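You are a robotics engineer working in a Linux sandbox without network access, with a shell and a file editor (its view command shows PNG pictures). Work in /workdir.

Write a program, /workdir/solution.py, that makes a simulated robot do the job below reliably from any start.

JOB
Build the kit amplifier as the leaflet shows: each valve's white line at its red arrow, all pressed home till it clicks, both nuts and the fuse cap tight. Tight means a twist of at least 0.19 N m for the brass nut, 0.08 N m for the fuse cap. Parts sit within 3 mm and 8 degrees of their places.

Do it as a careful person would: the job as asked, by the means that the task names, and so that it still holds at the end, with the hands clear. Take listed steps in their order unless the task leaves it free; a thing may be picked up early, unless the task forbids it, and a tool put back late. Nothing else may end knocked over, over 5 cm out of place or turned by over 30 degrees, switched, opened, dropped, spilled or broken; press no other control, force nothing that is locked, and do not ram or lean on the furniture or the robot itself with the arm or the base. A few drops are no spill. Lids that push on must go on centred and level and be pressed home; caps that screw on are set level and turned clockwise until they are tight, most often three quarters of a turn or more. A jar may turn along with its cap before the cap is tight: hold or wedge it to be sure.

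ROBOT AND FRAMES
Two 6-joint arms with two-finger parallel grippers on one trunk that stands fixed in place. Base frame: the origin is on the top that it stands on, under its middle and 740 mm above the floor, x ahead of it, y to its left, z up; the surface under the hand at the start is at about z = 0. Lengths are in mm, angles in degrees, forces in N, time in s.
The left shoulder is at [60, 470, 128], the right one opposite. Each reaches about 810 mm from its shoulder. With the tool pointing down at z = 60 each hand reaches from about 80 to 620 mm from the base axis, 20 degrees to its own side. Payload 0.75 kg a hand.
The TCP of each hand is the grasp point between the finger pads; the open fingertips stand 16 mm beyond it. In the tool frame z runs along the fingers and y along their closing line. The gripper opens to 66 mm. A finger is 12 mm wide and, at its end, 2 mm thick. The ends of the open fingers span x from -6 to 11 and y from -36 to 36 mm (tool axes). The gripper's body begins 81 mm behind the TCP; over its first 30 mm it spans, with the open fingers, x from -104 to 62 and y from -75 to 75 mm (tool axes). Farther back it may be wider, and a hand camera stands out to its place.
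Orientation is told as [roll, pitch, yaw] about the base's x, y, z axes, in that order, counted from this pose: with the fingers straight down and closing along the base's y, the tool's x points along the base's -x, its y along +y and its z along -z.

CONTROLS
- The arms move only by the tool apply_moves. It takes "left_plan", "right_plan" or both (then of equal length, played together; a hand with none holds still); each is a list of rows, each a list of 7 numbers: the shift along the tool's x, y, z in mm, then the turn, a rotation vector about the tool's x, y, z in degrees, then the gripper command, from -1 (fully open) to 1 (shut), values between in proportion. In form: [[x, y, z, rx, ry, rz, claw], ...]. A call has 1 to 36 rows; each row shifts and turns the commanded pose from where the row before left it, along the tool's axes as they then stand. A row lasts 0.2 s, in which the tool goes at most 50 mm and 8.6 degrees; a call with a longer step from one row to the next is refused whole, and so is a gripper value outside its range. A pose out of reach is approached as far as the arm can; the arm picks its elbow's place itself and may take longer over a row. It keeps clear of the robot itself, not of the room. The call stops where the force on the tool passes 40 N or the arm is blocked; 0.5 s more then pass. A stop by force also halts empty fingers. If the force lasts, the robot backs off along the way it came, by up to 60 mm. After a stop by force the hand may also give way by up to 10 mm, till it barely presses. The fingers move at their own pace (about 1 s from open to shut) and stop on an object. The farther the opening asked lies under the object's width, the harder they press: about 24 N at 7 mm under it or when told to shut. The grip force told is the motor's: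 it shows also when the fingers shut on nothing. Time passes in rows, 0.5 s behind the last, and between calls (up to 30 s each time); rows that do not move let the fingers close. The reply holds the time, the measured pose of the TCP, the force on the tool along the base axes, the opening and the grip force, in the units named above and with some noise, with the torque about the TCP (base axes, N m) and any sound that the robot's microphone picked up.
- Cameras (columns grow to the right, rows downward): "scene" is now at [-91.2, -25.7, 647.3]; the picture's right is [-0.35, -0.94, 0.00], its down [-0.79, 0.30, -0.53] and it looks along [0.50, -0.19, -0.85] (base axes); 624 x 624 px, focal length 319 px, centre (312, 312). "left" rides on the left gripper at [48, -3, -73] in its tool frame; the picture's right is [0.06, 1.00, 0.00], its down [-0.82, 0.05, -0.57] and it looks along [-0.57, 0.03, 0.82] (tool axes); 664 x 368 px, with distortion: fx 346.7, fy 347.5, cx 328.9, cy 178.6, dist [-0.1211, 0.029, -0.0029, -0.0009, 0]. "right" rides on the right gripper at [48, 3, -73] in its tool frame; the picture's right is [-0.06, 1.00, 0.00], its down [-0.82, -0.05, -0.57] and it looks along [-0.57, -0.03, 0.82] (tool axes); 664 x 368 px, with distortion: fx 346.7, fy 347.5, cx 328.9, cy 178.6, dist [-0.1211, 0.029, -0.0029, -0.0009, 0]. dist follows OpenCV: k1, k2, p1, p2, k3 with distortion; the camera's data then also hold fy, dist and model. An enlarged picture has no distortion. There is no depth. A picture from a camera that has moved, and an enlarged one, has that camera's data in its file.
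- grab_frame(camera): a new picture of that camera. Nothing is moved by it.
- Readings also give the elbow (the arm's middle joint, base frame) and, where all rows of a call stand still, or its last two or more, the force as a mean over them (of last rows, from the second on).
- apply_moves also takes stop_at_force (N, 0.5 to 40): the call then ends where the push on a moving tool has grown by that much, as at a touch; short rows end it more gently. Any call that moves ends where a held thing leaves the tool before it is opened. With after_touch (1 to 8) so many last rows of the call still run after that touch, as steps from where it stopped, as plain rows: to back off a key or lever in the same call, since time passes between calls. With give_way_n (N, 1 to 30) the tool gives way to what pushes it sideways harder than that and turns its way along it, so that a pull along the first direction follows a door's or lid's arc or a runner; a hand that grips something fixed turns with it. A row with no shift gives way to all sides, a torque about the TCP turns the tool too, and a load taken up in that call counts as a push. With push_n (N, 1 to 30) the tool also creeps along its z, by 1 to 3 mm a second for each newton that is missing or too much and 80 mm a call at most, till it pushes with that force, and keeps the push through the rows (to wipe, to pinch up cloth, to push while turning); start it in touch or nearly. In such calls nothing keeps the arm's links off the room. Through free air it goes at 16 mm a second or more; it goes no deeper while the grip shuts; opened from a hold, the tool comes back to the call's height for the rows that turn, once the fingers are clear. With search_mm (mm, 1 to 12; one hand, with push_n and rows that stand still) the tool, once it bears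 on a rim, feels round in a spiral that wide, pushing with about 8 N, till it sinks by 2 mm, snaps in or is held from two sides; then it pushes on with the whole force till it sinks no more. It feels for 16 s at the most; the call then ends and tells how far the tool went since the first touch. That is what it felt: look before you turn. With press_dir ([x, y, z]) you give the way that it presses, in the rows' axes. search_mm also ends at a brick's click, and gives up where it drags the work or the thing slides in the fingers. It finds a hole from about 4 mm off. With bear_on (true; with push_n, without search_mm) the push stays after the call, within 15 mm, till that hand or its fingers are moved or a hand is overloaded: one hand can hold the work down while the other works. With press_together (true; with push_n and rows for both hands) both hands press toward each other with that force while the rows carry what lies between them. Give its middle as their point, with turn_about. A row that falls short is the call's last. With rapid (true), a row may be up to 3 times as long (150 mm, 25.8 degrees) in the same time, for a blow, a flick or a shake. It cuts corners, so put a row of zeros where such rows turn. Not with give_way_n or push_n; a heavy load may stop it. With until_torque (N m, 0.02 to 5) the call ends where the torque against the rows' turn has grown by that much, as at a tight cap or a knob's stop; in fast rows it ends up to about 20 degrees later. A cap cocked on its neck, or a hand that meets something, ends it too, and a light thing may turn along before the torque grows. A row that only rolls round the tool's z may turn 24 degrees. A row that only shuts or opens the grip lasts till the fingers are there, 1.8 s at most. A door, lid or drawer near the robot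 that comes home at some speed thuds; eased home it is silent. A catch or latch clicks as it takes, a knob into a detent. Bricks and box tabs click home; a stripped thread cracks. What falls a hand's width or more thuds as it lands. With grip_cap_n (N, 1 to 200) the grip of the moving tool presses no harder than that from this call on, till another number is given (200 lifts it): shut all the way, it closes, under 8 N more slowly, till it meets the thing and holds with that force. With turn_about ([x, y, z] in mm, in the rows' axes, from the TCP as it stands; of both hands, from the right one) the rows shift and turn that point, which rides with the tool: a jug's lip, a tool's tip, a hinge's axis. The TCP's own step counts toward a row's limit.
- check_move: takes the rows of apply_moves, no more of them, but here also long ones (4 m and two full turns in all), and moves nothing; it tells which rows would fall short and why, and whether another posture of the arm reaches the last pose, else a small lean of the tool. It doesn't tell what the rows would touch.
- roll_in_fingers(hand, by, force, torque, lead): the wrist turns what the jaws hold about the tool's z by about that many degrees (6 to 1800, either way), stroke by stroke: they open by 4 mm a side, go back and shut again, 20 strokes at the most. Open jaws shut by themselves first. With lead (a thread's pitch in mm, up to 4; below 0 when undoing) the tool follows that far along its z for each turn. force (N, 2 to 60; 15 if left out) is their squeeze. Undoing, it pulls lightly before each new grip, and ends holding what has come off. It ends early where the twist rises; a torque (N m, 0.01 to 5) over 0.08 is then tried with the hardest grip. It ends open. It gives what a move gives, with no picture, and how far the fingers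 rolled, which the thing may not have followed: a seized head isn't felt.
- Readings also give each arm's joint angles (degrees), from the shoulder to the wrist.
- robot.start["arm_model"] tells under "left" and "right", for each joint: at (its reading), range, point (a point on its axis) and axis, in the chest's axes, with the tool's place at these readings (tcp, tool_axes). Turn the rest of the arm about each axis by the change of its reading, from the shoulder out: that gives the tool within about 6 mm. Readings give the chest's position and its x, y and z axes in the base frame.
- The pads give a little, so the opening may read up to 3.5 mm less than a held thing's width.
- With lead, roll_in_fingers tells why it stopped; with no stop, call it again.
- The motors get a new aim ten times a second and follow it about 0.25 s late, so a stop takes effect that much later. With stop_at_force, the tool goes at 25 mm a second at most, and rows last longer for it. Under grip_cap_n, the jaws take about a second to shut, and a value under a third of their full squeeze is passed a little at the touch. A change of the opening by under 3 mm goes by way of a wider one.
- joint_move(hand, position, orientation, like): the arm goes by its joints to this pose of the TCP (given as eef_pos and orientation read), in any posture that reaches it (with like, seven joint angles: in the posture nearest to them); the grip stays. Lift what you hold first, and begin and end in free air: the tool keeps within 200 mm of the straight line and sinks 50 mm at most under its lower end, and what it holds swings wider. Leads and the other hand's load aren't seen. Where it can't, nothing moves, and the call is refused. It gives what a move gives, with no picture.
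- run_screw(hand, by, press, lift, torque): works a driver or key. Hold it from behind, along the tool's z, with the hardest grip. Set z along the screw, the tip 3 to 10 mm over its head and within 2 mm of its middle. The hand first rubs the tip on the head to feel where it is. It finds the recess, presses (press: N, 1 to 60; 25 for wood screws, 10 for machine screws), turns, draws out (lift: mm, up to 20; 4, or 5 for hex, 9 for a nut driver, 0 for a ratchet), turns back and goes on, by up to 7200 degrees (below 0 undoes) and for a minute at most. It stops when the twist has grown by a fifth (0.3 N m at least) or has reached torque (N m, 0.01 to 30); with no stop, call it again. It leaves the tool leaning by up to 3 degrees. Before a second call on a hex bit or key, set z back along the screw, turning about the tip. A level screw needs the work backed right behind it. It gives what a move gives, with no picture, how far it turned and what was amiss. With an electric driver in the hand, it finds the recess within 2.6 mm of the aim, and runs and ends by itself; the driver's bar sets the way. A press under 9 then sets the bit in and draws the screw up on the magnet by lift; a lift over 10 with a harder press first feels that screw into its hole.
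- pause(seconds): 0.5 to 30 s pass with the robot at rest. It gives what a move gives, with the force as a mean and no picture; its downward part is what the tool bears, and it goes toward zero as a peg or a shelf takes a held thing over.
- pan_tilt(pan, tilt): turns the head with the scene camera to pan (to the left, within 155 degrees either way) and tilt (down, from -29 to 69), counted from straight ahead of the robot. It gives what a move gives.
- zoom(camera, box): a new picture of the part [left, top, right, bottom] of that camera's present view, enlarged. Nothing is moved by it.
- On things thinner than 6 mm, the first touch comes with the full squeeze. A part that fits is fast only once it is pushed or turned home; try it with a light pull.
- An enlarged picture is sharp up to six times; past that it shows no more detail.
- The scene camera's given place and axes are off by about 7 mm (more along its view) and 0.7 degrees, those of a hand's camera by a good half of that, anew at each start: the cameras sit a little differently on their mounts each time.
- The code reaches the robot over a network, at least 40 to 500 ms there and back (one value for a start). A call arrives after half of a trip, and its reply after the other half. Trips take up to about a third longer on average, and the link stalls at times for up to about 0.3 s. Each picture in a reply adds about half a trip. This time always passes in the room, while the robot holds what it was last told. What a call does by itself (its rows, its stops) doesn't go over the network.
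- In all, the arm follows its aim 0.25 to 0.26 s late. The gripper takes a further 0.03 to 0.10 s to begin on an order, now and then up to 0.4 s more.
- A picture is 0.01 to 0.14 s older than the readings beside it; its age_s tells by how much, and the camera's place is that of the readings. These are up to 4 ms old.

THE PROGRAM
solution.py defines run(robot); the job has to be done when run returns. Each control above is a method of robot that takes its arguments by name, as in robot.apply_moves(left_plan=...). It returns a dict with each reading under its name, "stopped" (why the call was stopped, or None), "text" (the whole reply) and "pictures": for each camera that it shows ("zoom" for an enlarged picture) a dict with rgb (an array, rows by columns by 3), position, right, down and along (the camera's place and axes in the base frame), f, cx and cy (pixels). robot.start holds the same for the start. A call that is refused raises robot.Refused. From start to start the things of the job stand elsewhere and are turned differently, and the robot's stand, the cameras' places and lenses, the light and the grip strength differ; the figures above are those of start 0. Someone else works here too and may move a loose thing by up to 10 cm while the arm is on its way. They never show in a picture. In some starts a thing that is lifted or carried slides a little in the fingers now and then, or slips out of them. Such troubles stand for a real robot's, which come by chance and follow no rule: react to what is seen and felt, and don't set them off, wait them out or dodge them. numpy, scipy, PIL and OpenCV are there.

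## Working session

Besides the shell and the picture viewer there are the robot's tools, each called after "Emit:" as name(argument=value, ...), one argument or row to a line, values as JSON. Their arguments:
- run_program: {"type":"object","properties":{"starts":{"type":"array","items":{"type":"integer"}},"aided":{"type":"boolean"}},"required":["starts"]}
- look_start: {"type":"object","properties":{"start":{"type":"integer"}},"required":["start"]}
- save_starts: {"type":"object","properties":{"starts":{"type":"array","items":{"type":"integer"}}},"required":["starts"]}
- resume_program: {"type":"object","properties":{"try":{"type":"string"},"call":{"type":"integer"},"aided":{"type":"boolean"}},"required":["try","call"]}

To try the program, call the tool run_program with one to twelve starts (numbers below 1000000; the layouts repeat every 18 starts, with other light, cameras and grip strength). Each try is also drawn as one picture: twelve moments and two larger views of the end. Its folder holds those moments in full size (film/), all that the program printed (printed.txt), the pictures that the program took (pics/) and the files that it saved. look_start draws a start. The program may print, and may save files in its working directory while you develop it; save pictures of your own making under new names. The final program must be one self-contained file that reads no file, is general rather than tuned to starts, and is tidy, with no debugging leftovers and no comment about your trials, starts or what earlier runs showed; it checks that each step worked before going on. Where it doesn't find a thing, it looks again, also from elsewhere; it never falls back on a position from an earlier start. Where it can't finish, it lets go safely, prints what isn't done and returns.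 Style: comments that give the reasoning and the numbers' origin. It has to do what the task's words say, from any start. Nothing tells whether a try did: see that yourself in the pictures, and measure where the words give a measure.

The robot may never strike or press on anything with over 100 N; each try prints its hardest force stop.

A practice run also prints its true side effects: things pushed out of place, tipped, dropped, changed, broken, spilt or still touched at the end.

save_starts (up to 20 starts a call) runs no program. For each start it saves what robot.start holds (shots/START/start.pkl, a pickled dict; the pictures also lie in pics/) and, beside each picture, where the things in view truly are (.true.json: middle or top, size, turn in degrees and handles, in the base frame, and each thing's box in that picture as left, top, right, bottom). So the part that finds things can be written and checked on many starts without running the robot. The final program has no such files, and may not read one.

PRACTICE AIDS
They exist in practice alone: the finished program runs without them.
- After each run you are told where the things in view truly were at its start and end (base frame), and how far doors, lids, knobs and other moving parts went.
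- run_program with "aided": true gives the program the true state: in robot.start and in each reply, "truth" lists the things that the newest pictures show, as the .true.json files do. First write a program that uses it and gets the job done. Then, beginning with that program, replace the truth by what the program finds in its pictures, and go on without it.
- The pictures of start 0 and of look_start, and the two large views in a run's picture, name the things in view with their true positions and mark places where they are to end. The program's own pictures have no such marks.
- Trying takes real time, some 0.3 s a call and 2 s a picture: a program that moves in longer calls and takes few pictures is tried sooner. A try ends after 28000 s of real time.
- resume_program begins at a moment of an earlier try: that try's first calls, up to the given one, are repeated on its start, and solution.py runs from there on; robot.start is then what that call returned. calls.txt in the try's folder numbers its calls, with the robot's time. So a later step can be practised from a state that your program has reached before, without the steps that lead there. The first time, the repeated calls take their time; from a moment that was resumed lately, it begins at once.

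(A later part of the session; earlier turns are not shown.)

Emit:
run_program(
  starts=[49,50,52,53,54,56,57,59,62,64,65,66],
  aided=true,
)

```text
start 49: the program ran to its end; ended at 783 s after 506 calls; force stops 0; side effects: none; picture: runs/022_start49/film.png
truly, at the start (base frame, mm): amplifier chassis middle [297.0, -33.0, 54.0], turned -87.0 degrees; output transformer middle [445.0, 49.0, 22.0], turned -88.0 degrees; output transformer middle [263.0, 360.0, 22.0], turned 131.0 degrees; fuse middle [310.0, -371.0, 20.0], turned -90.0 degrees; brass nut middle [217.0, 183.0, 7.0], turned 82.0 degrees; brass nut middle [21.0, 191.0, 7.0], turned 67.0 degrees; plug-in capacitor middle [99.0, 13.0, 29.0], turned 29.0 degrees; plug-in capacitor middle [392.0, 246.0, 29.0], turned 142.0 degrees; rectifier valve middle [475.0, -280.0, 51.0], turned 38.0 degrees; small valve middle [310.0, -239.0, 37.0], turned -110.0 degrees; small valve middle [235.0, -317.0, 29.0], turned 117.0 degrees; valve shield middle [84.0, -205.0, 24.0], turned 20.0 degrees; valve shield middle [148.0, -119.0, 24.0], turned -60.0 degrees; power valve middle [457.0, -192.0, 48.0], turned -70.0 degrees; power valve middle [536.0, -384.0, 48.0], turned 126.0 degrees; fuse cap middle [256.0, -397.0, 15.0], turned -94.0 degrees
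truly, at the end (base frame, mm): amplifier chassis middle [297.0, -33.0, 54.0], turned -87.0 degrees; output transformer middle [445.0, 49.0, 22.0], turned -88.0 degrees; output transformer middle [263.0, 360.0, 22.0], turned 131.0 degrees; fuse middle [310.0, -371.0, 20.0], turned -90.0 degrees; brass nut middle [217.0, 183.0, 7.0], turned 82.0 degrees; brass nut middle [21.0, 191.0, 7.0], turned 67.0 degrees; plug-in capacitor middle [99.0, 13.0, 29.0], turned 29.0 degrees; plug-in capacitor middle [392.0, 246.0, 29.0], turned 142.0 degrees; rectifier valve middle [475.0, -280.0, 51.0], turned 38.0 degrees; small valve middle [287.0, 2.0, 79.0], turned -86.0 degrees; small valve middle [291.0, -68.0, 80.0], turned -85.0 degrees; valve shield middle [287.0, 2.0, 74.0], turned -131.0 degrees; valve shield middle [291.0, -68.0, 74.0], turned -128.0 degrees; power valve middle [457.0, -192.0, 48.0], turned -70.0 degrees; power valve middle [536.0, -384.0, 48.0], turned 126.0 degrees; fuse cap middle [256.0, -397.0, 15.0], turned -94.0 degrees
valve shield: the valve shield is not where it was seen
real 1433 cpu 54 sim 783 calls 506 began 02:21 rss 492

start 50: the program ran to its end; ended at 838 s after 463 calls; force stops 0; side effects: none; picture: runs/022_start50/film.png
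truly, at the start (base frame, mm): amplifier chassis middle [310.0, -70.0, 54.0], turned -90.0 degrees; output transformer middle [123.0, -109.0, 22.0], turned 43.0 degrees; output transformer middle [414.0, 222.0, 22.0], turned -45.0 degrees; brass nut middle [109.0, -19.0, 7.0], turned 168.0 degrees; brass nut middle [186.0, 162.0, 7.0], turned -63.0 degrees; plug-in capacitor middle [120.0, 116.0, 29.0], turned -69.0 degrees; plug-in capacitor middle [92.0, 175.0, 29.0], turned -84.0 degrees; rectifier valve middle [546.0, -289.0, 51.0], turned 102.0 degrees; small valve middle [310.0, -289.0, 37.0], turned -110.0 degrees; small valve middle [310.0, -355.0, 37.0], turned -60.0 degrees; valve shield middle [230.0, -522.0, 24.0], turned -7.0 degrees; valve shield middle [168.0, -329.0, 24.0], turned -151.0 degrees; power valve middle [359.0, -272.0, 48.0], turned -117.0 degrees; power valve middle [466.0, -480.0, 48.0], turned 115.0 degrees; fuse cap middle [173.0, -413.0, 15.0], turned 48.0 degrees; pointer knob middle [212.0, 231.0, 10.0], turned -84.0 degrees
truly, at the end (base frame, mm): amplifier chassis middle [310.0, -70.0, 54.0], turned -90.0 degrees; output transformer middle [123.0, -109.0, 22.0], turned 43.0 degrees; output transformer middle [414.0, 222.0, 22.0], turned -45.0 degrees; brass nut middle [109.0, -19.0, 7.0], turned 168.0 degrees; brass nut middle [186.0, 162.0, 7.0], turned -63.0 degrees; plug-in capacitor middle [120.0, 116.0, 29.0], turned -69.0 degrees; plug-in capacitor middle [92.0, 175.0, 29.0], turned -84.0 degrees; rectifier valve middle [546.0, -289.0, 51.0], turned 102.0 degrees; small valve middle [302.0, -105.0, 80.0], turned -89.0 degrees; small valve middle [302.0, -35.0, 80.0], turned -88.0 degrees; valve shield middle [230.0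, -522.0, 24.0], turned -7.0 degrees; valve shield middle [168.0, -329.0, 24.0], turned -151.0 degrees; power valve middle [359.0, -272.0, 48.0], turned -117.0 degrees; power valve middle [466.0, -480.0, 48.0], turned 115.0 degrees; fuse cap middle [242.0, -185.0, 75.0], turned 88.0 degrees; pointer knob middle [212.0, 231.0, 10.0], turned -84.0 degrees
small valve: the small valve is not seated
small valve: the small valve has swung in the fingers
small valve: out of reach
real 1551 cpu 64 sim 837 calls 463 began 02:21 rss 501

start 52: the program ran to its end; ended at 737 s after 448 calls; force stops 0; side effects: none; picture: runs/022_start52/film.png
truly, at the start (base frame, mm): amplifier chassis middle [259.0, -37.0, 54.0], turned -2.0 degrees; output transformer middle [290.0, 350.0, 22.0], turned -149.0 degrees; output transformer middle [97.0, 230.0, 22.0], turned 165.0 degrees; fuse middle [310.0, -371.0, 20.0], turned -90.0 degrees; brass nut middle [244.0, 114.0, 7.0], turned -109.0 degrees; brass nut middle [202.0, 181.0, 7.0], turned -61.0 degrees; plug-in capacitor middle [435.0, 165.0, 29.0], turned -17.0 degrees; plug-in capacitor middle [363.0, 416.0, 29.0], turned -169.0 degrees; rectifier valve middle [395.0, -305.0, 57.0], turned -75.0 degrees; small valve middle [194.0, -223.0, 29.0], turned -49.0 degrees; small valve middle [286.0, -180.0, 29.0], turned 83.0 degrees; valve shield middle [87.0, -288.0, 24.0], turned -125.0 degrees; valve shield middle [206.0, -497.0, 24.0], turned 7.0 degrees; power valve middle [352.0, -181.0, 48.0], turned -24.0 degrees; power valve middle [474.0, -355.0, 48.0], turned -24.0 degrees; fuse cap middle [273.0, -453.0, 15.0], turned 178.0 degrees
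truly, at the end (base frame, mm): amplifier chassis middle [259.0, -37.0, 54.0], turned -2.0 degrees; output transformer middle [290.0, 350.0, 22.0], turned -149.0 degrees; output transformer middle [97.0, 230.0, 22.0], turned 165.0 degrees; fuse middle [310.0, -371.0, 20.0], turned -90.0 degrees; brass nut middle [244.0, 114.0, 7.0], turned -109.0 degrees; brass nut middle [202.0, 181.0, 7.0], turned -61.0 degrees; plug-in capacitor middle [435.0, 165.0, 29.0], turned -17.0 degrees; plug-in capacitor middle [363.0, 416.0, 29.0], turned -169.0 degrees; rectifier valve middle [395.0, -305.0, 57.0], turned -75.0 degrees; small valve middle [194.0, -223.0, 29.0], turned -49.0 degrees; small valve middle [286.0, -180.0, 29.0], turned 83.0 degrees; valve shield middle [87.0, -288.0, 24.0], turned -125.0 degrees; valve shield middle [206.0, -497.0, 24.0], turned 7.0 degrees; power valve middle [359.0, -52.0, 99.0], turned -2.0 degrees; power valve middle [159.0, -45.0, 99.0], turned -2.0 degrees; fuse cap middle [273.0, -453.0, 15.0], turned 178.0 degrees
real 1534 cpu 42 sim 736 calls 448 began 02:22 rss 383

start 53: the program ran to its end; ended at 631 s after 330 calls; force stops 0; side effects: none; picture: runs/022_start53/film.png
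truly, at the start (base frame, mm): amplifier chassis middle [296.0, -81.0, 54.0], turned 5.0 degrees; output transformer middle [257.0, 123.0, 22.0], turned 92.0 degrees; output transformer middle [419.0, 107.0, 22.0], turned 138.0 degrees; brass nut middle [113.0, 83.0, 7.0], turned 107.0 degrees; brass nut middle [190.0, 72.0, 7.0], turned -51.0 degrees; plug-in capacitor middle [245.0, 290.0, 29.0], turned -62.0 degrees; plug-in capacitor middle [330.0, 78.0, 29.0], turned -63.0 degrees; rectifier valve middle [434.0, -306.0, 51.0], turned 174.0 degrees; small valve middle [310.0, -239.0, 37.0], turned -110.0 degrees; small valve middle [310.0, -305.0, 37.0], turned -60.0 degrees; valve shield middle [167.0, -271.0, 24.0], turned -62.0 degrees; valve shield middle [259.0, -277.0, 24.0], turned 79.0 degrees; power valve middle [493.0, -344.0, 48.0], turned 7.0 degrees; power valve middle [355.0, -394.0, 48.0], turned 102.0 degrees; fuse cap middle [259.0, -410.0, 15.0], turned -80.0 degrees; pointer knob middle [437.0, 316.0, 10.0], turned 3.0 degrees
truly, at the end (base frame, mm): amplifier chassis middle [296.0, -81.0, 54.0], turned 5.0 degrees; output transformer middle [257.0, 123.0, 22.0], turned 92.0 degrees; output transformer middle [419.0, 107.0, 22.0], turned 138.0 degrees; fuse middle [310.0, -371.0, 20.0], turned -90.0 degrees; brass nut middle [113.0, 83.0, 7.0], turned 107.0 degrees; brass nut middle [190.0, 72.0, 7.0], turned -51.0 degrees; plug-in capacitor middle [239.0, -25.0, 81.0], turned -108.0 degrees; plug-in capacitor middle [343.0, -14.0, 80.0], turned -84.0 degrees; rectifier valve middle [434.0, -306.0, 51.0], turned 174.0 degrees; small valve middle [310.0, -239.0, 37.0], turned -110.0 degrees; small valve middle [310.0, -305.0, 37.0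], turned -60.0 degrees; valve shield middle [167.0, -271.0, 24.0], turned -62.0 degrees; valve shield middle [259.0, -277.0, 24.0], turned 79.0 degrees; power valve middle [493.0, -344.0, 48.0], turned 7.0 degrees; power valve middle [355.0, -394.0, 48.0], turned 102.0 degrees; fuse cap middle [259.0, -410.0, 15.0], turned -80.0 degrees
real 1221 cpu 38 sim 630 calls 330 began 02:21 rss 379

start 54: the program ran to its end; ended at 309 s after 155 calls; force stops 0; side effects: none; picture: runs/022_start54/film.png
truly, at the start (base frame, mm): amplifier chassis middle [218.0, -177.0, 54.0], turned 2.0 degrees; output transformer middle [380.0, 12.0, 22.0], turned -87.0 degrees; output transformer middle [463.0, 98.0, 22.0], turned 137.0 degrees; fuse middle [310.0, -571.0, 20.0], turned -90.0 degrees; brass nut middle [249.0, -5.0, 7.0], turned 37.0 degrees; brass nut middle [121.0, 102.0, 7.0], turned 0.0 degrees; plug-in capacitor middle [493.0, 181.0, 29.0], turned -5.0 degrees; plug-in capacitor middle [156.0, -23.0, 29.0], turned -178.0 degrees; rectifier valve middle [435.0, -365.0, 51.0], turned 53.0 degrees; small valve middle [306.0, -335.0, 29.0], turned 123.0 degrees; small valve middle [358.0, -514.0, 19.0], turned -20.0 degrees; valve shield middle [363.0, -315.0, 24.0], turned 83.0 degrees; valve shield middle [176.0, -310.0, 24.0], turned 86.0 degrees; power valve middle [452.0, -422.0, 48.0], turned 0.0 degrees; power valve middle [518.0, -609.0, 48.0], turned 44.0 degrees; fuse cap middle [207.0, -534.0, 15.0], turned -130.0 degrees
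truly, at the end (base frame, mm): amplifier chassis middle [218.0, -177.0, 54.0], turned 2.0 degrees; output transformer middle [380.0, 12.0, 22.0], turned -87.0 degrees; output transformer middle [463.0, 98.0, 22.0], turned 137.0 degrees; fuse middle [310.0, -571.0, 20.0], turned -90.0 degrees; brass nut middle [249.0, -5.0, 7.0], turned 37.0 degrees; brass nut middle [121.0, 102.0, 7.0], turned 0.0 degrees; plug-in capacitor middle [493.0, 181.0, 29.0], turned -5.0 degrees; plug-in capacitor middle [156.0, -23.0, 29.0], turned -178.0 degrees; rectifier valve middle [435.0, -365.0, 51.0], turned 53.0 degrees; small valve middle [183.0, -186.0, 80.0], turned 1.0 degrees; small valve middle [253.0, -184.0, 80.0], turned 1.0 degrees; valve shield middle [363.0, -315.0, 24.0], turned 83.0 degrees; valve shield middle [176.0, -310.0, 24.0], turned 86.0 degrees; power valve middle [452.0, -422.0, 48.0], turned 0.0 degrees; power valve middle [518.0, -609.0, 48.0], turned 44.0 degrees; fuse cap middle [207.0, -534.0, 15.0], turned -130.0 degrees
real 722 cpu 75 sim 309 calls 155 began 02:22 rss 380

start 56: the program ran to its end; ended at 1015 s after 589 calls; force stops 0; side effects: none; picture: runs/022_start56/film.png
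truly, at the start (base frame, mm): amplifier chassis middle [310.0, -20.0, 54.0], turned -90.0 degrees; output transformer middle [376.0, 279.0, 22.0], turned -59.0 degrees; output transformer middle [113.0, 209.0, 22.0], turned 153.0 degrees; fuse middle [310.0, -371.0, 20.0], turned -90.0 degrees; brass nut middle [65.0, 111.0, 7.0], turned 123.0 degrees; brass nut middle [262.0, 214.0, 7.0], turned 99.0 degrees; plug-in capacitor middle [144.0, -83.0, 29.0], turned 171.0 degrees; plug-in capacitor middle [242.0, 329.0, 29.0], turned -170.0 degrees; rectifier valve middle [322.0, -277.0, 33.0], turned 65.0 degrees; small valve middle [310.0, -239.0, 37.0], turned -110.0 degrees; small valve middle [249.0, -389.0, 11.0], turned 71.0 degrees; valve shield middle [128.0, -188.0, 24.0], turned 150.0 degrees; valve shield middle [491.0, -212.0, 24.0], turned 40.0 degrees; power valve middle [517.0, -281.0, 48.0], turned -46.0 degrees; power valve middle [536.0, -388.0, 48.0], turned 64.0 degrees; fuse cap middle [138.0, -238.0, 15.0], turned -160.0 degrees
truly, at the end (base frame, mm): amplifier chassis middle [310.0, -20.0, 54.0], turned -90.0 degrees; output transformer middle [376.0, 279.0, 22.0], turned -59.0 degrees; output transformer middle [113.0, 209.0, 22.0], turned 153.0 degrees; fuse middle [310.0, -371.0, 20.0], turned -90.0 degrees; brass nut middle [65.0, 111.0, 7.0], turned 123.0 degrees; brass nut middle [262.0, 214.0, 7.0], turned 99.0 degrees; plug-in capacitor middle [144.0, -83.0, 29.0], turned 171.0 degrees; plug-in capacitor middle [242.0, 329.0, 29.0], turned -170.0 degrees; rectifier valve middle [366.0, -20.0, 102.0], turned -91.0 degrees; small valve middle [310.0, -239.0, 37.0], turned -110.0 degrees; small valve middle [249.0, -389.0, 11.0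], turned 71.0 degrees; valve shield middle [128.0, -188.0, 24.0], turned 150.0 degrees; valve shield middle [491.0, -212.0, 24.0], turned 40.0 degrees; power valve middle [517.0, -281.0, 48.0], turned -46.0 degrees; power valve middle [536.0, -388.0, 48.0], turned 64.0 degrees; fuse cap middle [138.0, -238.0, 15.0], turned -160.0 degrees
rectifier valve: the rectifier valve does not go home
real 2012 cpu 130 sim 1014 calls 589 began 02:22 rss 493

start 57: the program ran to its end; ended at 220 s after 122 calls; force stops 0; side effects: none; picture: runs/022_start57/film.png
truly, at the start (base frame, mm): amplifier chassis middle [310.0, -20.0, 54.0], turned -90.0 degrees; output transformer middle [509.0, 338.0, 22.0], turned -163.0 degrees; output transformer middle [63.0, 165.0, 22.0], turned -34.0 degrees; fuse middle [310.0, -371.0, 20.0], turned -90.0 degrees; brass nut middle [113.0, 34.0, 7.0], turned -71.0 degrees; brass nut middle [173.0, 163.0, 7.0], turned -39.0 degrees; plug-in capacitor middle [159.0, 212.0, 29.0], turned 13.0 degrees; plug-in capacitor middle [102.0, 255.0, 29.0], turned 73.0 degrees; rectifier valve middle [447.0, -355.0, 51.0], turned 40.0 degrees; small valve middle [356.0, -199.0, 10.0], turned 78.0 degrees; small valve middle [310.0, -305.0, 37.0], turned -60.0 degrees; valve shield middle [237.0, -240.0, 24.0], turned -137.0 degrees; valve shield middle [395.0, -465.0, 24.0], turned -176.0 degrees; power valve middle [560.0, -259.0, 48.0], turned -20.0 degrees; power valve middle [475.0, -469.0, 48.0], turned 108.0 degrees; fuse cap middle [151.0, -246.0, 15.0], turned -22.0 degrees
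truly, at the end (base frame, mm): amplifier chassis middle [310.0, -20.0, 54.0], turned -90.0 degrees; output transformer middle [509.0, 338.0, 22.0], turned -163.0 degrees; output transformer middle [63.0, 165.0, 22.0], turned -34.0 degrees; fuse middle [310.0, -371.0, 20.0], turned -90.0 degrees; brass nut middle [113.0, 34.0, 7.0], turned -71.0 degrees; brass nut middle [173.0, 163.0, 7.0], turned -39.0 degrees; plug-in capacitor middle [159.0, 212.0, 29.0], turned 13.0 degrees; plug-in capacitor middle [102.0, 255.0, 29.0], turned 73.0 degrees; rectifier valve middle [447.0, -355.0, 51.0], turned 40.0 degrees; small valve middle [302.0, 15.0, 80.0], turned -89.0 degrees; small valve middle [302.0, -55.0, 80.0], turned -89.0 degrees; valve shield middle [237.0, -240.0, 24.0], turned -137.0 degrees; valve shield middle [395.0, -465.0, 24.0], turned -176.0 degrees; power valve middle [560.0, -259.0, 48.0], turned -20.0 degrees; power valve middle [475.0, -469.0, 48.0], turned 108.0 degrees; fuse cap middle [151.0, -246.0, 15.0], turned -22.0 degrees
real 591 cpu 55 sim 220 calls 122 began 02:21 rss 380

start 59: the program ran to its end; ended at 928 s after 411 calls; force stops 0; side effects: none; picture: runs/022_start59/film.png
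truly, at the start (base frame, mm): amplifier chassis middle [267.0, -23.0, 54.0], turned -16.0 degrees; output transformer middle [376.0, 413.0, 22.0], turned 87.0 degrees; output transformer middle [498.0, 314.0, 22.0], turned -55.0 degrees; fuse middle [310.0, -371.0, 20.0], turned -90.0 degrees; brass nut middle [105.0, 147.0, 7.0], turned 110.0 degrees; brass nut middle [25.0, 256.0, 7.0], turned -73.0 degrees; plug-in capacitor middle [370.0, 202.0, 29.0], turned 106.0 degrees; plug-in capacitor middle [504.0, 180.0, 29.0], turned 114.0 degrees; rectifier valve middle [434.0, -320.0, 51.0], turned -172.0 degrees; small valve middle [283.0, -183.0, 10.0], turned 99.0 degrees; small valve middle [358.0, -329.0, 19.0], turned 50.0 degrees; valve shield middle [207.0, -496.0, 24.0], turned -101.0 degrees; valve shield middle [48.0, -275.0, 24.0], turned -87.0 degrees; power valve middle [344.0, -177.0, 15.0], turned -121.0 degrees; power valve middle [490.0, -450.0, 48.0], turned -53.0 degrees; fuse cap middle [194.0, -290.0, 15.0], turned -13.0 degrees
truly, at the end (base frame, mm): amplifier chassis middle [267.0, -23.0, 54.0], turned -16.0 degrees; output transformer middle [376.0, 413.0, 22.0], turned 87.0 degrees; output transformer middle [498.0, 314.0, 22.0], turned -55.0 degrees; fuse middle [310.0, -371.0, 20.0], turned -90.0 degrees; brass nut middle [105.0, 147.0, 7.0], turned 110.0 degrees; brass nut middle [25.0, 256.0, 7.0], turned -73.0 degrees; plug-in capacitor middle [370.0, 202.0, 29.0], turned 106.0 degrees; plug-in capacitor middle [504.0, 180.0, 29.0], turned 114.0 degrees; rectifier valve middle [434.0, -320.0, 51.0], turned -172.0 degrees; small valve middle [298.0, -40.0, 80.0], turned -15.0 degrees; small valve middle [231.0, -21.0, 80.0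], turned -14.0 degrees; valve shield middle [207.0, -496.0, 24.0], turned -101.0 degrees; valve shield middle [48.0, -275.0, 24.0], turned -87.0 degrees; power valve middle [360.0, -62.0, 99.0], turned -16.0 degrees; power valve middle [167.0, -8.0, 99.0], turned -15.0 degrees; fuse cap middle [194.0, -290.0, 15.0], turned -13.0 degrees
small valve: the fingers do not hold the small valve
small valve: the small valve is not where it was seen
real 1787 cpu 170 sim 927 calls 411 began 02:21 rss 513

start 62: the program ran to its end; ended at 533 s after 340 calls; force stops 0; side effects: none; picture: runs/022_start62/film.png
truly, at the start (base frame, mm): amplifier chassis middle [333.0, -22.0, 54.0], turned -92.0 degrees; output transformer middle [103.0, 87.0, 22.0], turned 35.0 degrees; output transformer middle [387.0, 202.0, 22.0], turned 96.0 degrees; fuse middle [310.0, -371.0, 20.0], turned -90.0 degrees; brass nut middle [181.0, 75.0, 7.0], turned 20.0 degrees; brass nut middle [68.0, 212.0, 7.0], turned 92.0 degrees; plug-in capacitor middle [408.0, 330.0, 29.0], turned -147.0 degrees; plug-in capacitor middle [162.0, 338.0, 14.0], turned -155.0 degrees; rectifier valve middle [497.0, -327.0, 51.0], turned 0.0 degrees; small valve middle [310.0, -239.0, 37.0], turned -110.0 degrees; small valve middle [364.0, -314.0, 29.0], turned -146.0 degrees; valve shield middle [139.0, -28.0, 24.0], turned 173.0 degrees; valve shield middle [266.0, -436.0, 24.0], turned -157.0 degrees; power valve middle [395.0, -239.0, 53.0], turned -65.0 degrees; power valve middle [432.0, -408.0, 48.0], turned 96.0 degrees; fuse cap middle [156.0, -364.0, 15.0], turned -104.0 degrees
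truly, at the end (base frame, mm): amplifier chassis middle [333.0, -22.0, 54.0], turned -92.0 degrees; output transformer middle [103.0, 87.0, 22.0], turned 35.0 degrees; output transformer middle [387.0, 202.0, 22.0], turned 96.0 degrees; fuse middle [310.0, -371.0, 20.0], turned -90.0 degrees; brass nut middle [181.0, 75.0, 7.0], turned 20.0 degrees; brass nut middle [68.0, 212.0, 7.0], turned 92.0 degrees; plug-in capacitor middle [397.0, 29.0, 80.0], turned 171.0 degrees; plug-in capacitor middle [394.0, -77.0, 80.0], turned 50.0 degrees; rectifier valve middle [497.0, -327.0, 51.0], turned 0.0 degrees; small valve middle [310.0, -239.0, 37.0], turned -110.0 degrees; small valve middle [364.0, -314.0, 29.0], turned -146.0 degrees; valve shield middle [139.0, -28.0, 24.0], turned 173.0 degrees; valve shield middle [266.0, -436.0, 24.0], turned -157.0 degrees; power valve middle [395.0, -239.0, 53.0], turned -65.0 degrees; power valve middle [432.0, -408.0, 48.0], turned 96.0 degrees; fuse cap middle [156.0, -364.0, 15.0], turned -104.0 degrees
real 1157 cpu 63 sim 533 calls 340 began 02:21 rss 368

start 64: the program ran to its end; ended at 357 s after 391 calls; force stops 0; side effects: none; picture: runs/022_start64/film.png
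truly, at the start (base frame, mm): amplifier chassis middle [285.0, -74.0, 54.0], turned -99.0 degrees; output transformer middle [370.0, 245.0, 22.0], turned 110.0 degrees; output transformer middle [298.0, 392.0, 22.0], turned 79.0 degrees; brass nut middle [113.0, 119.0, 7.0], turned -152.0 degrees; brass nut middle [4.0, 167.0, 7.0], turned 58.0 degrees; plug-in capacitor middle [203.0, 267.0, 29.0], turned -124.0 degrees; plug-in capacitor middle [509.0, 138.0, 29.0], turned 14.0 degrees; rectifier valve middle [345.0, -355.0, 57.0], turned -75.0 degrees; small valve middle [260.0, -289.0, 37.0], turned -110.0 degrees; small valve middle [105.0, -238.0, 29.0], turned -79.0 degrees; valve shield middle [89.0, -360.0, 24.0], turned -140.0 degrees; valve shield middle [298.0, -480.0, 24.0], turned -113.0 degrees; power valve middle [410.0, -309.0, 48.0], turned -6.0 degrees; power valve middle [457.0, -437.0, 48.0], turned 33.0 degrees; fuse cap middle [178.0, -389.0, 15.0], turned 78.0 degrees; pointer knob middle [395.0, 162.0, 10.0], turned 22.0 degrees
truly, at the end (base frame, mm): amplifier chassis middle [285.0, -74.0, 54.0], turned -99.0 degrees; output transformer middle [370.0, 245.0, 22.0], turned 110.0 degrees; output transformer middle [298.0, 392.0, 22.0], turned 79.0 degrees; brass nut middle [113.0, 119.0, 7.0], turned -152.0 degrees; brass nut middle [4.0, 167.0, 7.0], turned 58.0 degrees; plug-in capacitor middle [203.0, 267.0, 29.0], turned -124.0 degrees; plug-in capacitor middle [509.0, 138.0, 29.0], turned 14.0 degrees; rectifier valve middle [345.0, -355.0, 57.0], turned -75.0 degrees; small valve middle [283.0, -38.0, 80.0], turned -99.0 degrees; small valve middle [272.0, -107.0, 80.0], turned -101.0 degrees; valve shield middle [89.0,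 -360.0, 24.0], turned -140.0 degrees; valve shield middle [272.0, -107.0, 74.0], turned 59.0 degrees; power valve middle [410.0, -309.0, 48.0], turned -6.0 degrees; power valve middle [457.0, -437.0, 48.0], turned 33.0 degrees; fuse cap middle [178.0, -389.0, 15.0], turned 78.0 degrees; pointer knob middle [395.0, 162.0, 10.0], turned 22.0 degrees
valve shield: no hand can get at it
valve shield: no hand can get at it
valve shield: no hand can get at it
valve shield: no hand can get at it
valve shield: no hand can get at it
valve shield: no hand can get at it
valve shield: no hand can get at it
valve shield: no hand can get at it
Not done: valve shield
real 875 cpu 80 sim 251 calls 391 began 02:21 rss 522

start 65: the program ran to its end; ended at 503 s after 240 calls; force stops 0; side effects: none; picture: runs/022_start65/film.png
truly, at the start (base frame, mm): amplifier chassis middle [211.0, -126.0, 54.0], turned 86.0 degrees; output transformer middle [409.0, 33.0, 22.0], turned -64.0 degrees; output transformer middle [393.0, 125.0, 22.0], turned -128.0 degrees; fuse middle [310.0, -471.0, 20.0], turned -90.0 degrees; brass nut middle [70.0, 78.0, 7.0], turned 91.0 degrees; brass nut middle [118.0, 84.0, 7.0], turned 149.0 degrees; plug-in capacitor middle [113.0, 230.0, 29.0], turned 74.0 degrees; plug-in capacitor middle [334.0, 303.0, 29.0], turned 43.0 degrees; rectifier valve middle [395.0, -405.0, 57.0], turned -75.0 degrees; small valve middle [253.0, -333.0, 29.0], turned 68.0 degrees; small valve middle [349.0, -447.0, 10.0], turned -161.0 degrees; valve shield middle [366.0, -200.0, 24.0], turned -133.0 degrees; valve shield middle [433.0, -238.0, 24.0], turned -70.0 degrees; power valve middle [395.0, -339.0, 53.0], turned -65.0 degrees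; power valve middle [565.0, -407.0, 48.0], turned -93.0 degrees; fuse cap middle [135.0, -575.0, 15.0], turned 28.0 degrees
truly, at the end (base frame, mm): amplifier chassis middle [211.0, -126.0, 54.0], turned 86.0 degrees; output transformer middle [409.0, 33.0, 22.0], turned -64.0 degrees; output transformer middle [393.0, 125.0, 22.0], turned -128.0 degrees; brass nut middle [70.0, 78.0, 7.0], turned 91.0 degrees; brass nut middle [118.0, 84.0, 7.0], turned 149.0 degrees; plug-in capacitor middle [113.0, 230.0, 29.0], turned 74.0 degrees; plug-in capacitor middle [334.0, 303.0, 29.0], turned 43.0 degrees; rectifier valve middle [395.0, -405.0, 57.0], turned -75.0 degrees; small valve middle [253.0, -333.0, 29.0], turned 68.0 degrees; small valve middle [349.0, -447.0, 10.0], turned -161.0 degrees; valve shield middle [366.0, -200.0, 24.0], turned -133.0 degrees; valve shield middle [433.0, -238.0, 24.0], turned -70.0 degrees; power valve middle [395.0, -339.0, 53.0], turned -65.0 degrees; power valve middle [565.0, -407.0, 48.0], turned -93.0 degrees; fuse cap middle [287.0, -16.0, 75.0], turned -28.0 degrees; pointer knob middle [219.0, 186.0, 10.0], turned -153.0 degrees
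fuse cap: the fuse cap is not where it was seen
fuse cap: no clear way
fuse cap: the fuse cap is not where it was seen
real 1006 cpu 116 sim 502 calls 240 began 02:22 rss 513

start 66: the program ran to its end; ended at 501 s after 349 calls; force stops 0; side effects: none; picture: runs/022_start66/film.png
truly, at the start (base frame, mm): amplifier chassis middle [219.0, -170.0, 54.0], turned -178.0 degrees; output transformer middle [406.0, 74.0, 22.0], turned -143.0 degrees; output transformer middle [332.0, 302.0, 22.0], turned -27.0 degrees; brass nut middle [193.0, 79.0, 7.0], turned 59.0 degrees; brass nut middle [91.0, 201.0, 7.0], turned -21.0 degrees; plug-in capacitor middle [387.0, -31.0, 29.0], turned 77.0 degrees; plug-in capacitor middle [108.0, 252.0, 29.0], turned -77.0 degrees; rectifier valve middle [483.0, -382.0, 18.0], turned -71.0 degrees; small valve middle [416.0, -252.0, 29.0], turned -166.0 degrees; small valve middle [310.0, -405.0, 37.0], turned -60.0 degrees; valve shield middle [320.0, 9.0, 24.0], turned -107.0 degrees; valve shield middle [179.0, -354.0, 24.0], turned 52.0 degrees; power valve middle [493.0, -330.0, 15.0], turned -92.0 degrees; power valve middle [435.0, -478.0, 48.0], turned -117.0 degrees; fuse cap middle [179.0, -445.0, 15.0], turned 178.0 degrees; pointer knob middle [399.0, 258.0, 10.0], turned -166.0 degrees
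truly, at the end (base frame, mm): amplifier chassis middle [217.0, -172.0, 54.0], turned -177.0 degrees; output transformer middle [406.0, 74.0, 22.0], turned -143.0 degrees; output transformer middle [332.0, 302.0, 22.0], turned -27.0 degrees; brass nut middle [193.0, 79.0, 7.0], turned 59.0 degrees; brass nut middle [91.0, 201.0, 7.0], turned -21.0 degrees; plug-in capacitor middle [387.0, -31.0, 29.0], turned 77.0 degrees; plug-in capacitor middle [108.0, 252.0, 29.0], turned -77.0 degrees; rectifier valve middle [483.0, -382.0, 18.0], turned -71.0 degrees; small valve middle [416.0, -252.0, 29.0], turned -166.0 degrees; small valve middle [310.0, -405.0, 37.0], turned -60.0 degrees; valve shield middle [320.0, 9.0, 24.0], turned -107.0 degrees; valve shield middle [179.0, -354.0, 24.0], turned 52.0 degrees; power valve middle [317.0, -154.0, 99.0], turned -176.0 degrees; power valve middle [117.0, -165.0, 99.0], turned -177.0 degrees; fuse cap middle [99.0, -110.0, 75.0], turned -157.0 degrees; pointer knob middle [399.0, 258.0, 10.0], turned -166.0 degrees
fuse cap: no hand can get at it
real 1120 cpu 97 sim 501 calls 349 began 02:21 rss 490
```

```bash
cd /workdir && ls runs | tail -20 && wc -l src/*
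```

```text
018_start9
019_start13
019_start4
020_start45
020_start46
020_start47
020_start48
021_start11
022_start49
022_start50
022_start52
022_start53
022_start54
022_start56
022_start57
022_start59
022_start62
022_start64
022_start65
022_start66
   137 src/10_geometry.py
   232 src/20_edges.py
    87 src/30_chassis.py
   137 src/35_parts.py
    58 src/37_furniture.py
   308 src/38_finding.py
   402 src/40_arm.py
    83 src/50_room.py
   316 src/60_bench.py
   277 src/70_plan.py
   366 src/75_handling.py
   163 src/80_job.py
  2566 total
```

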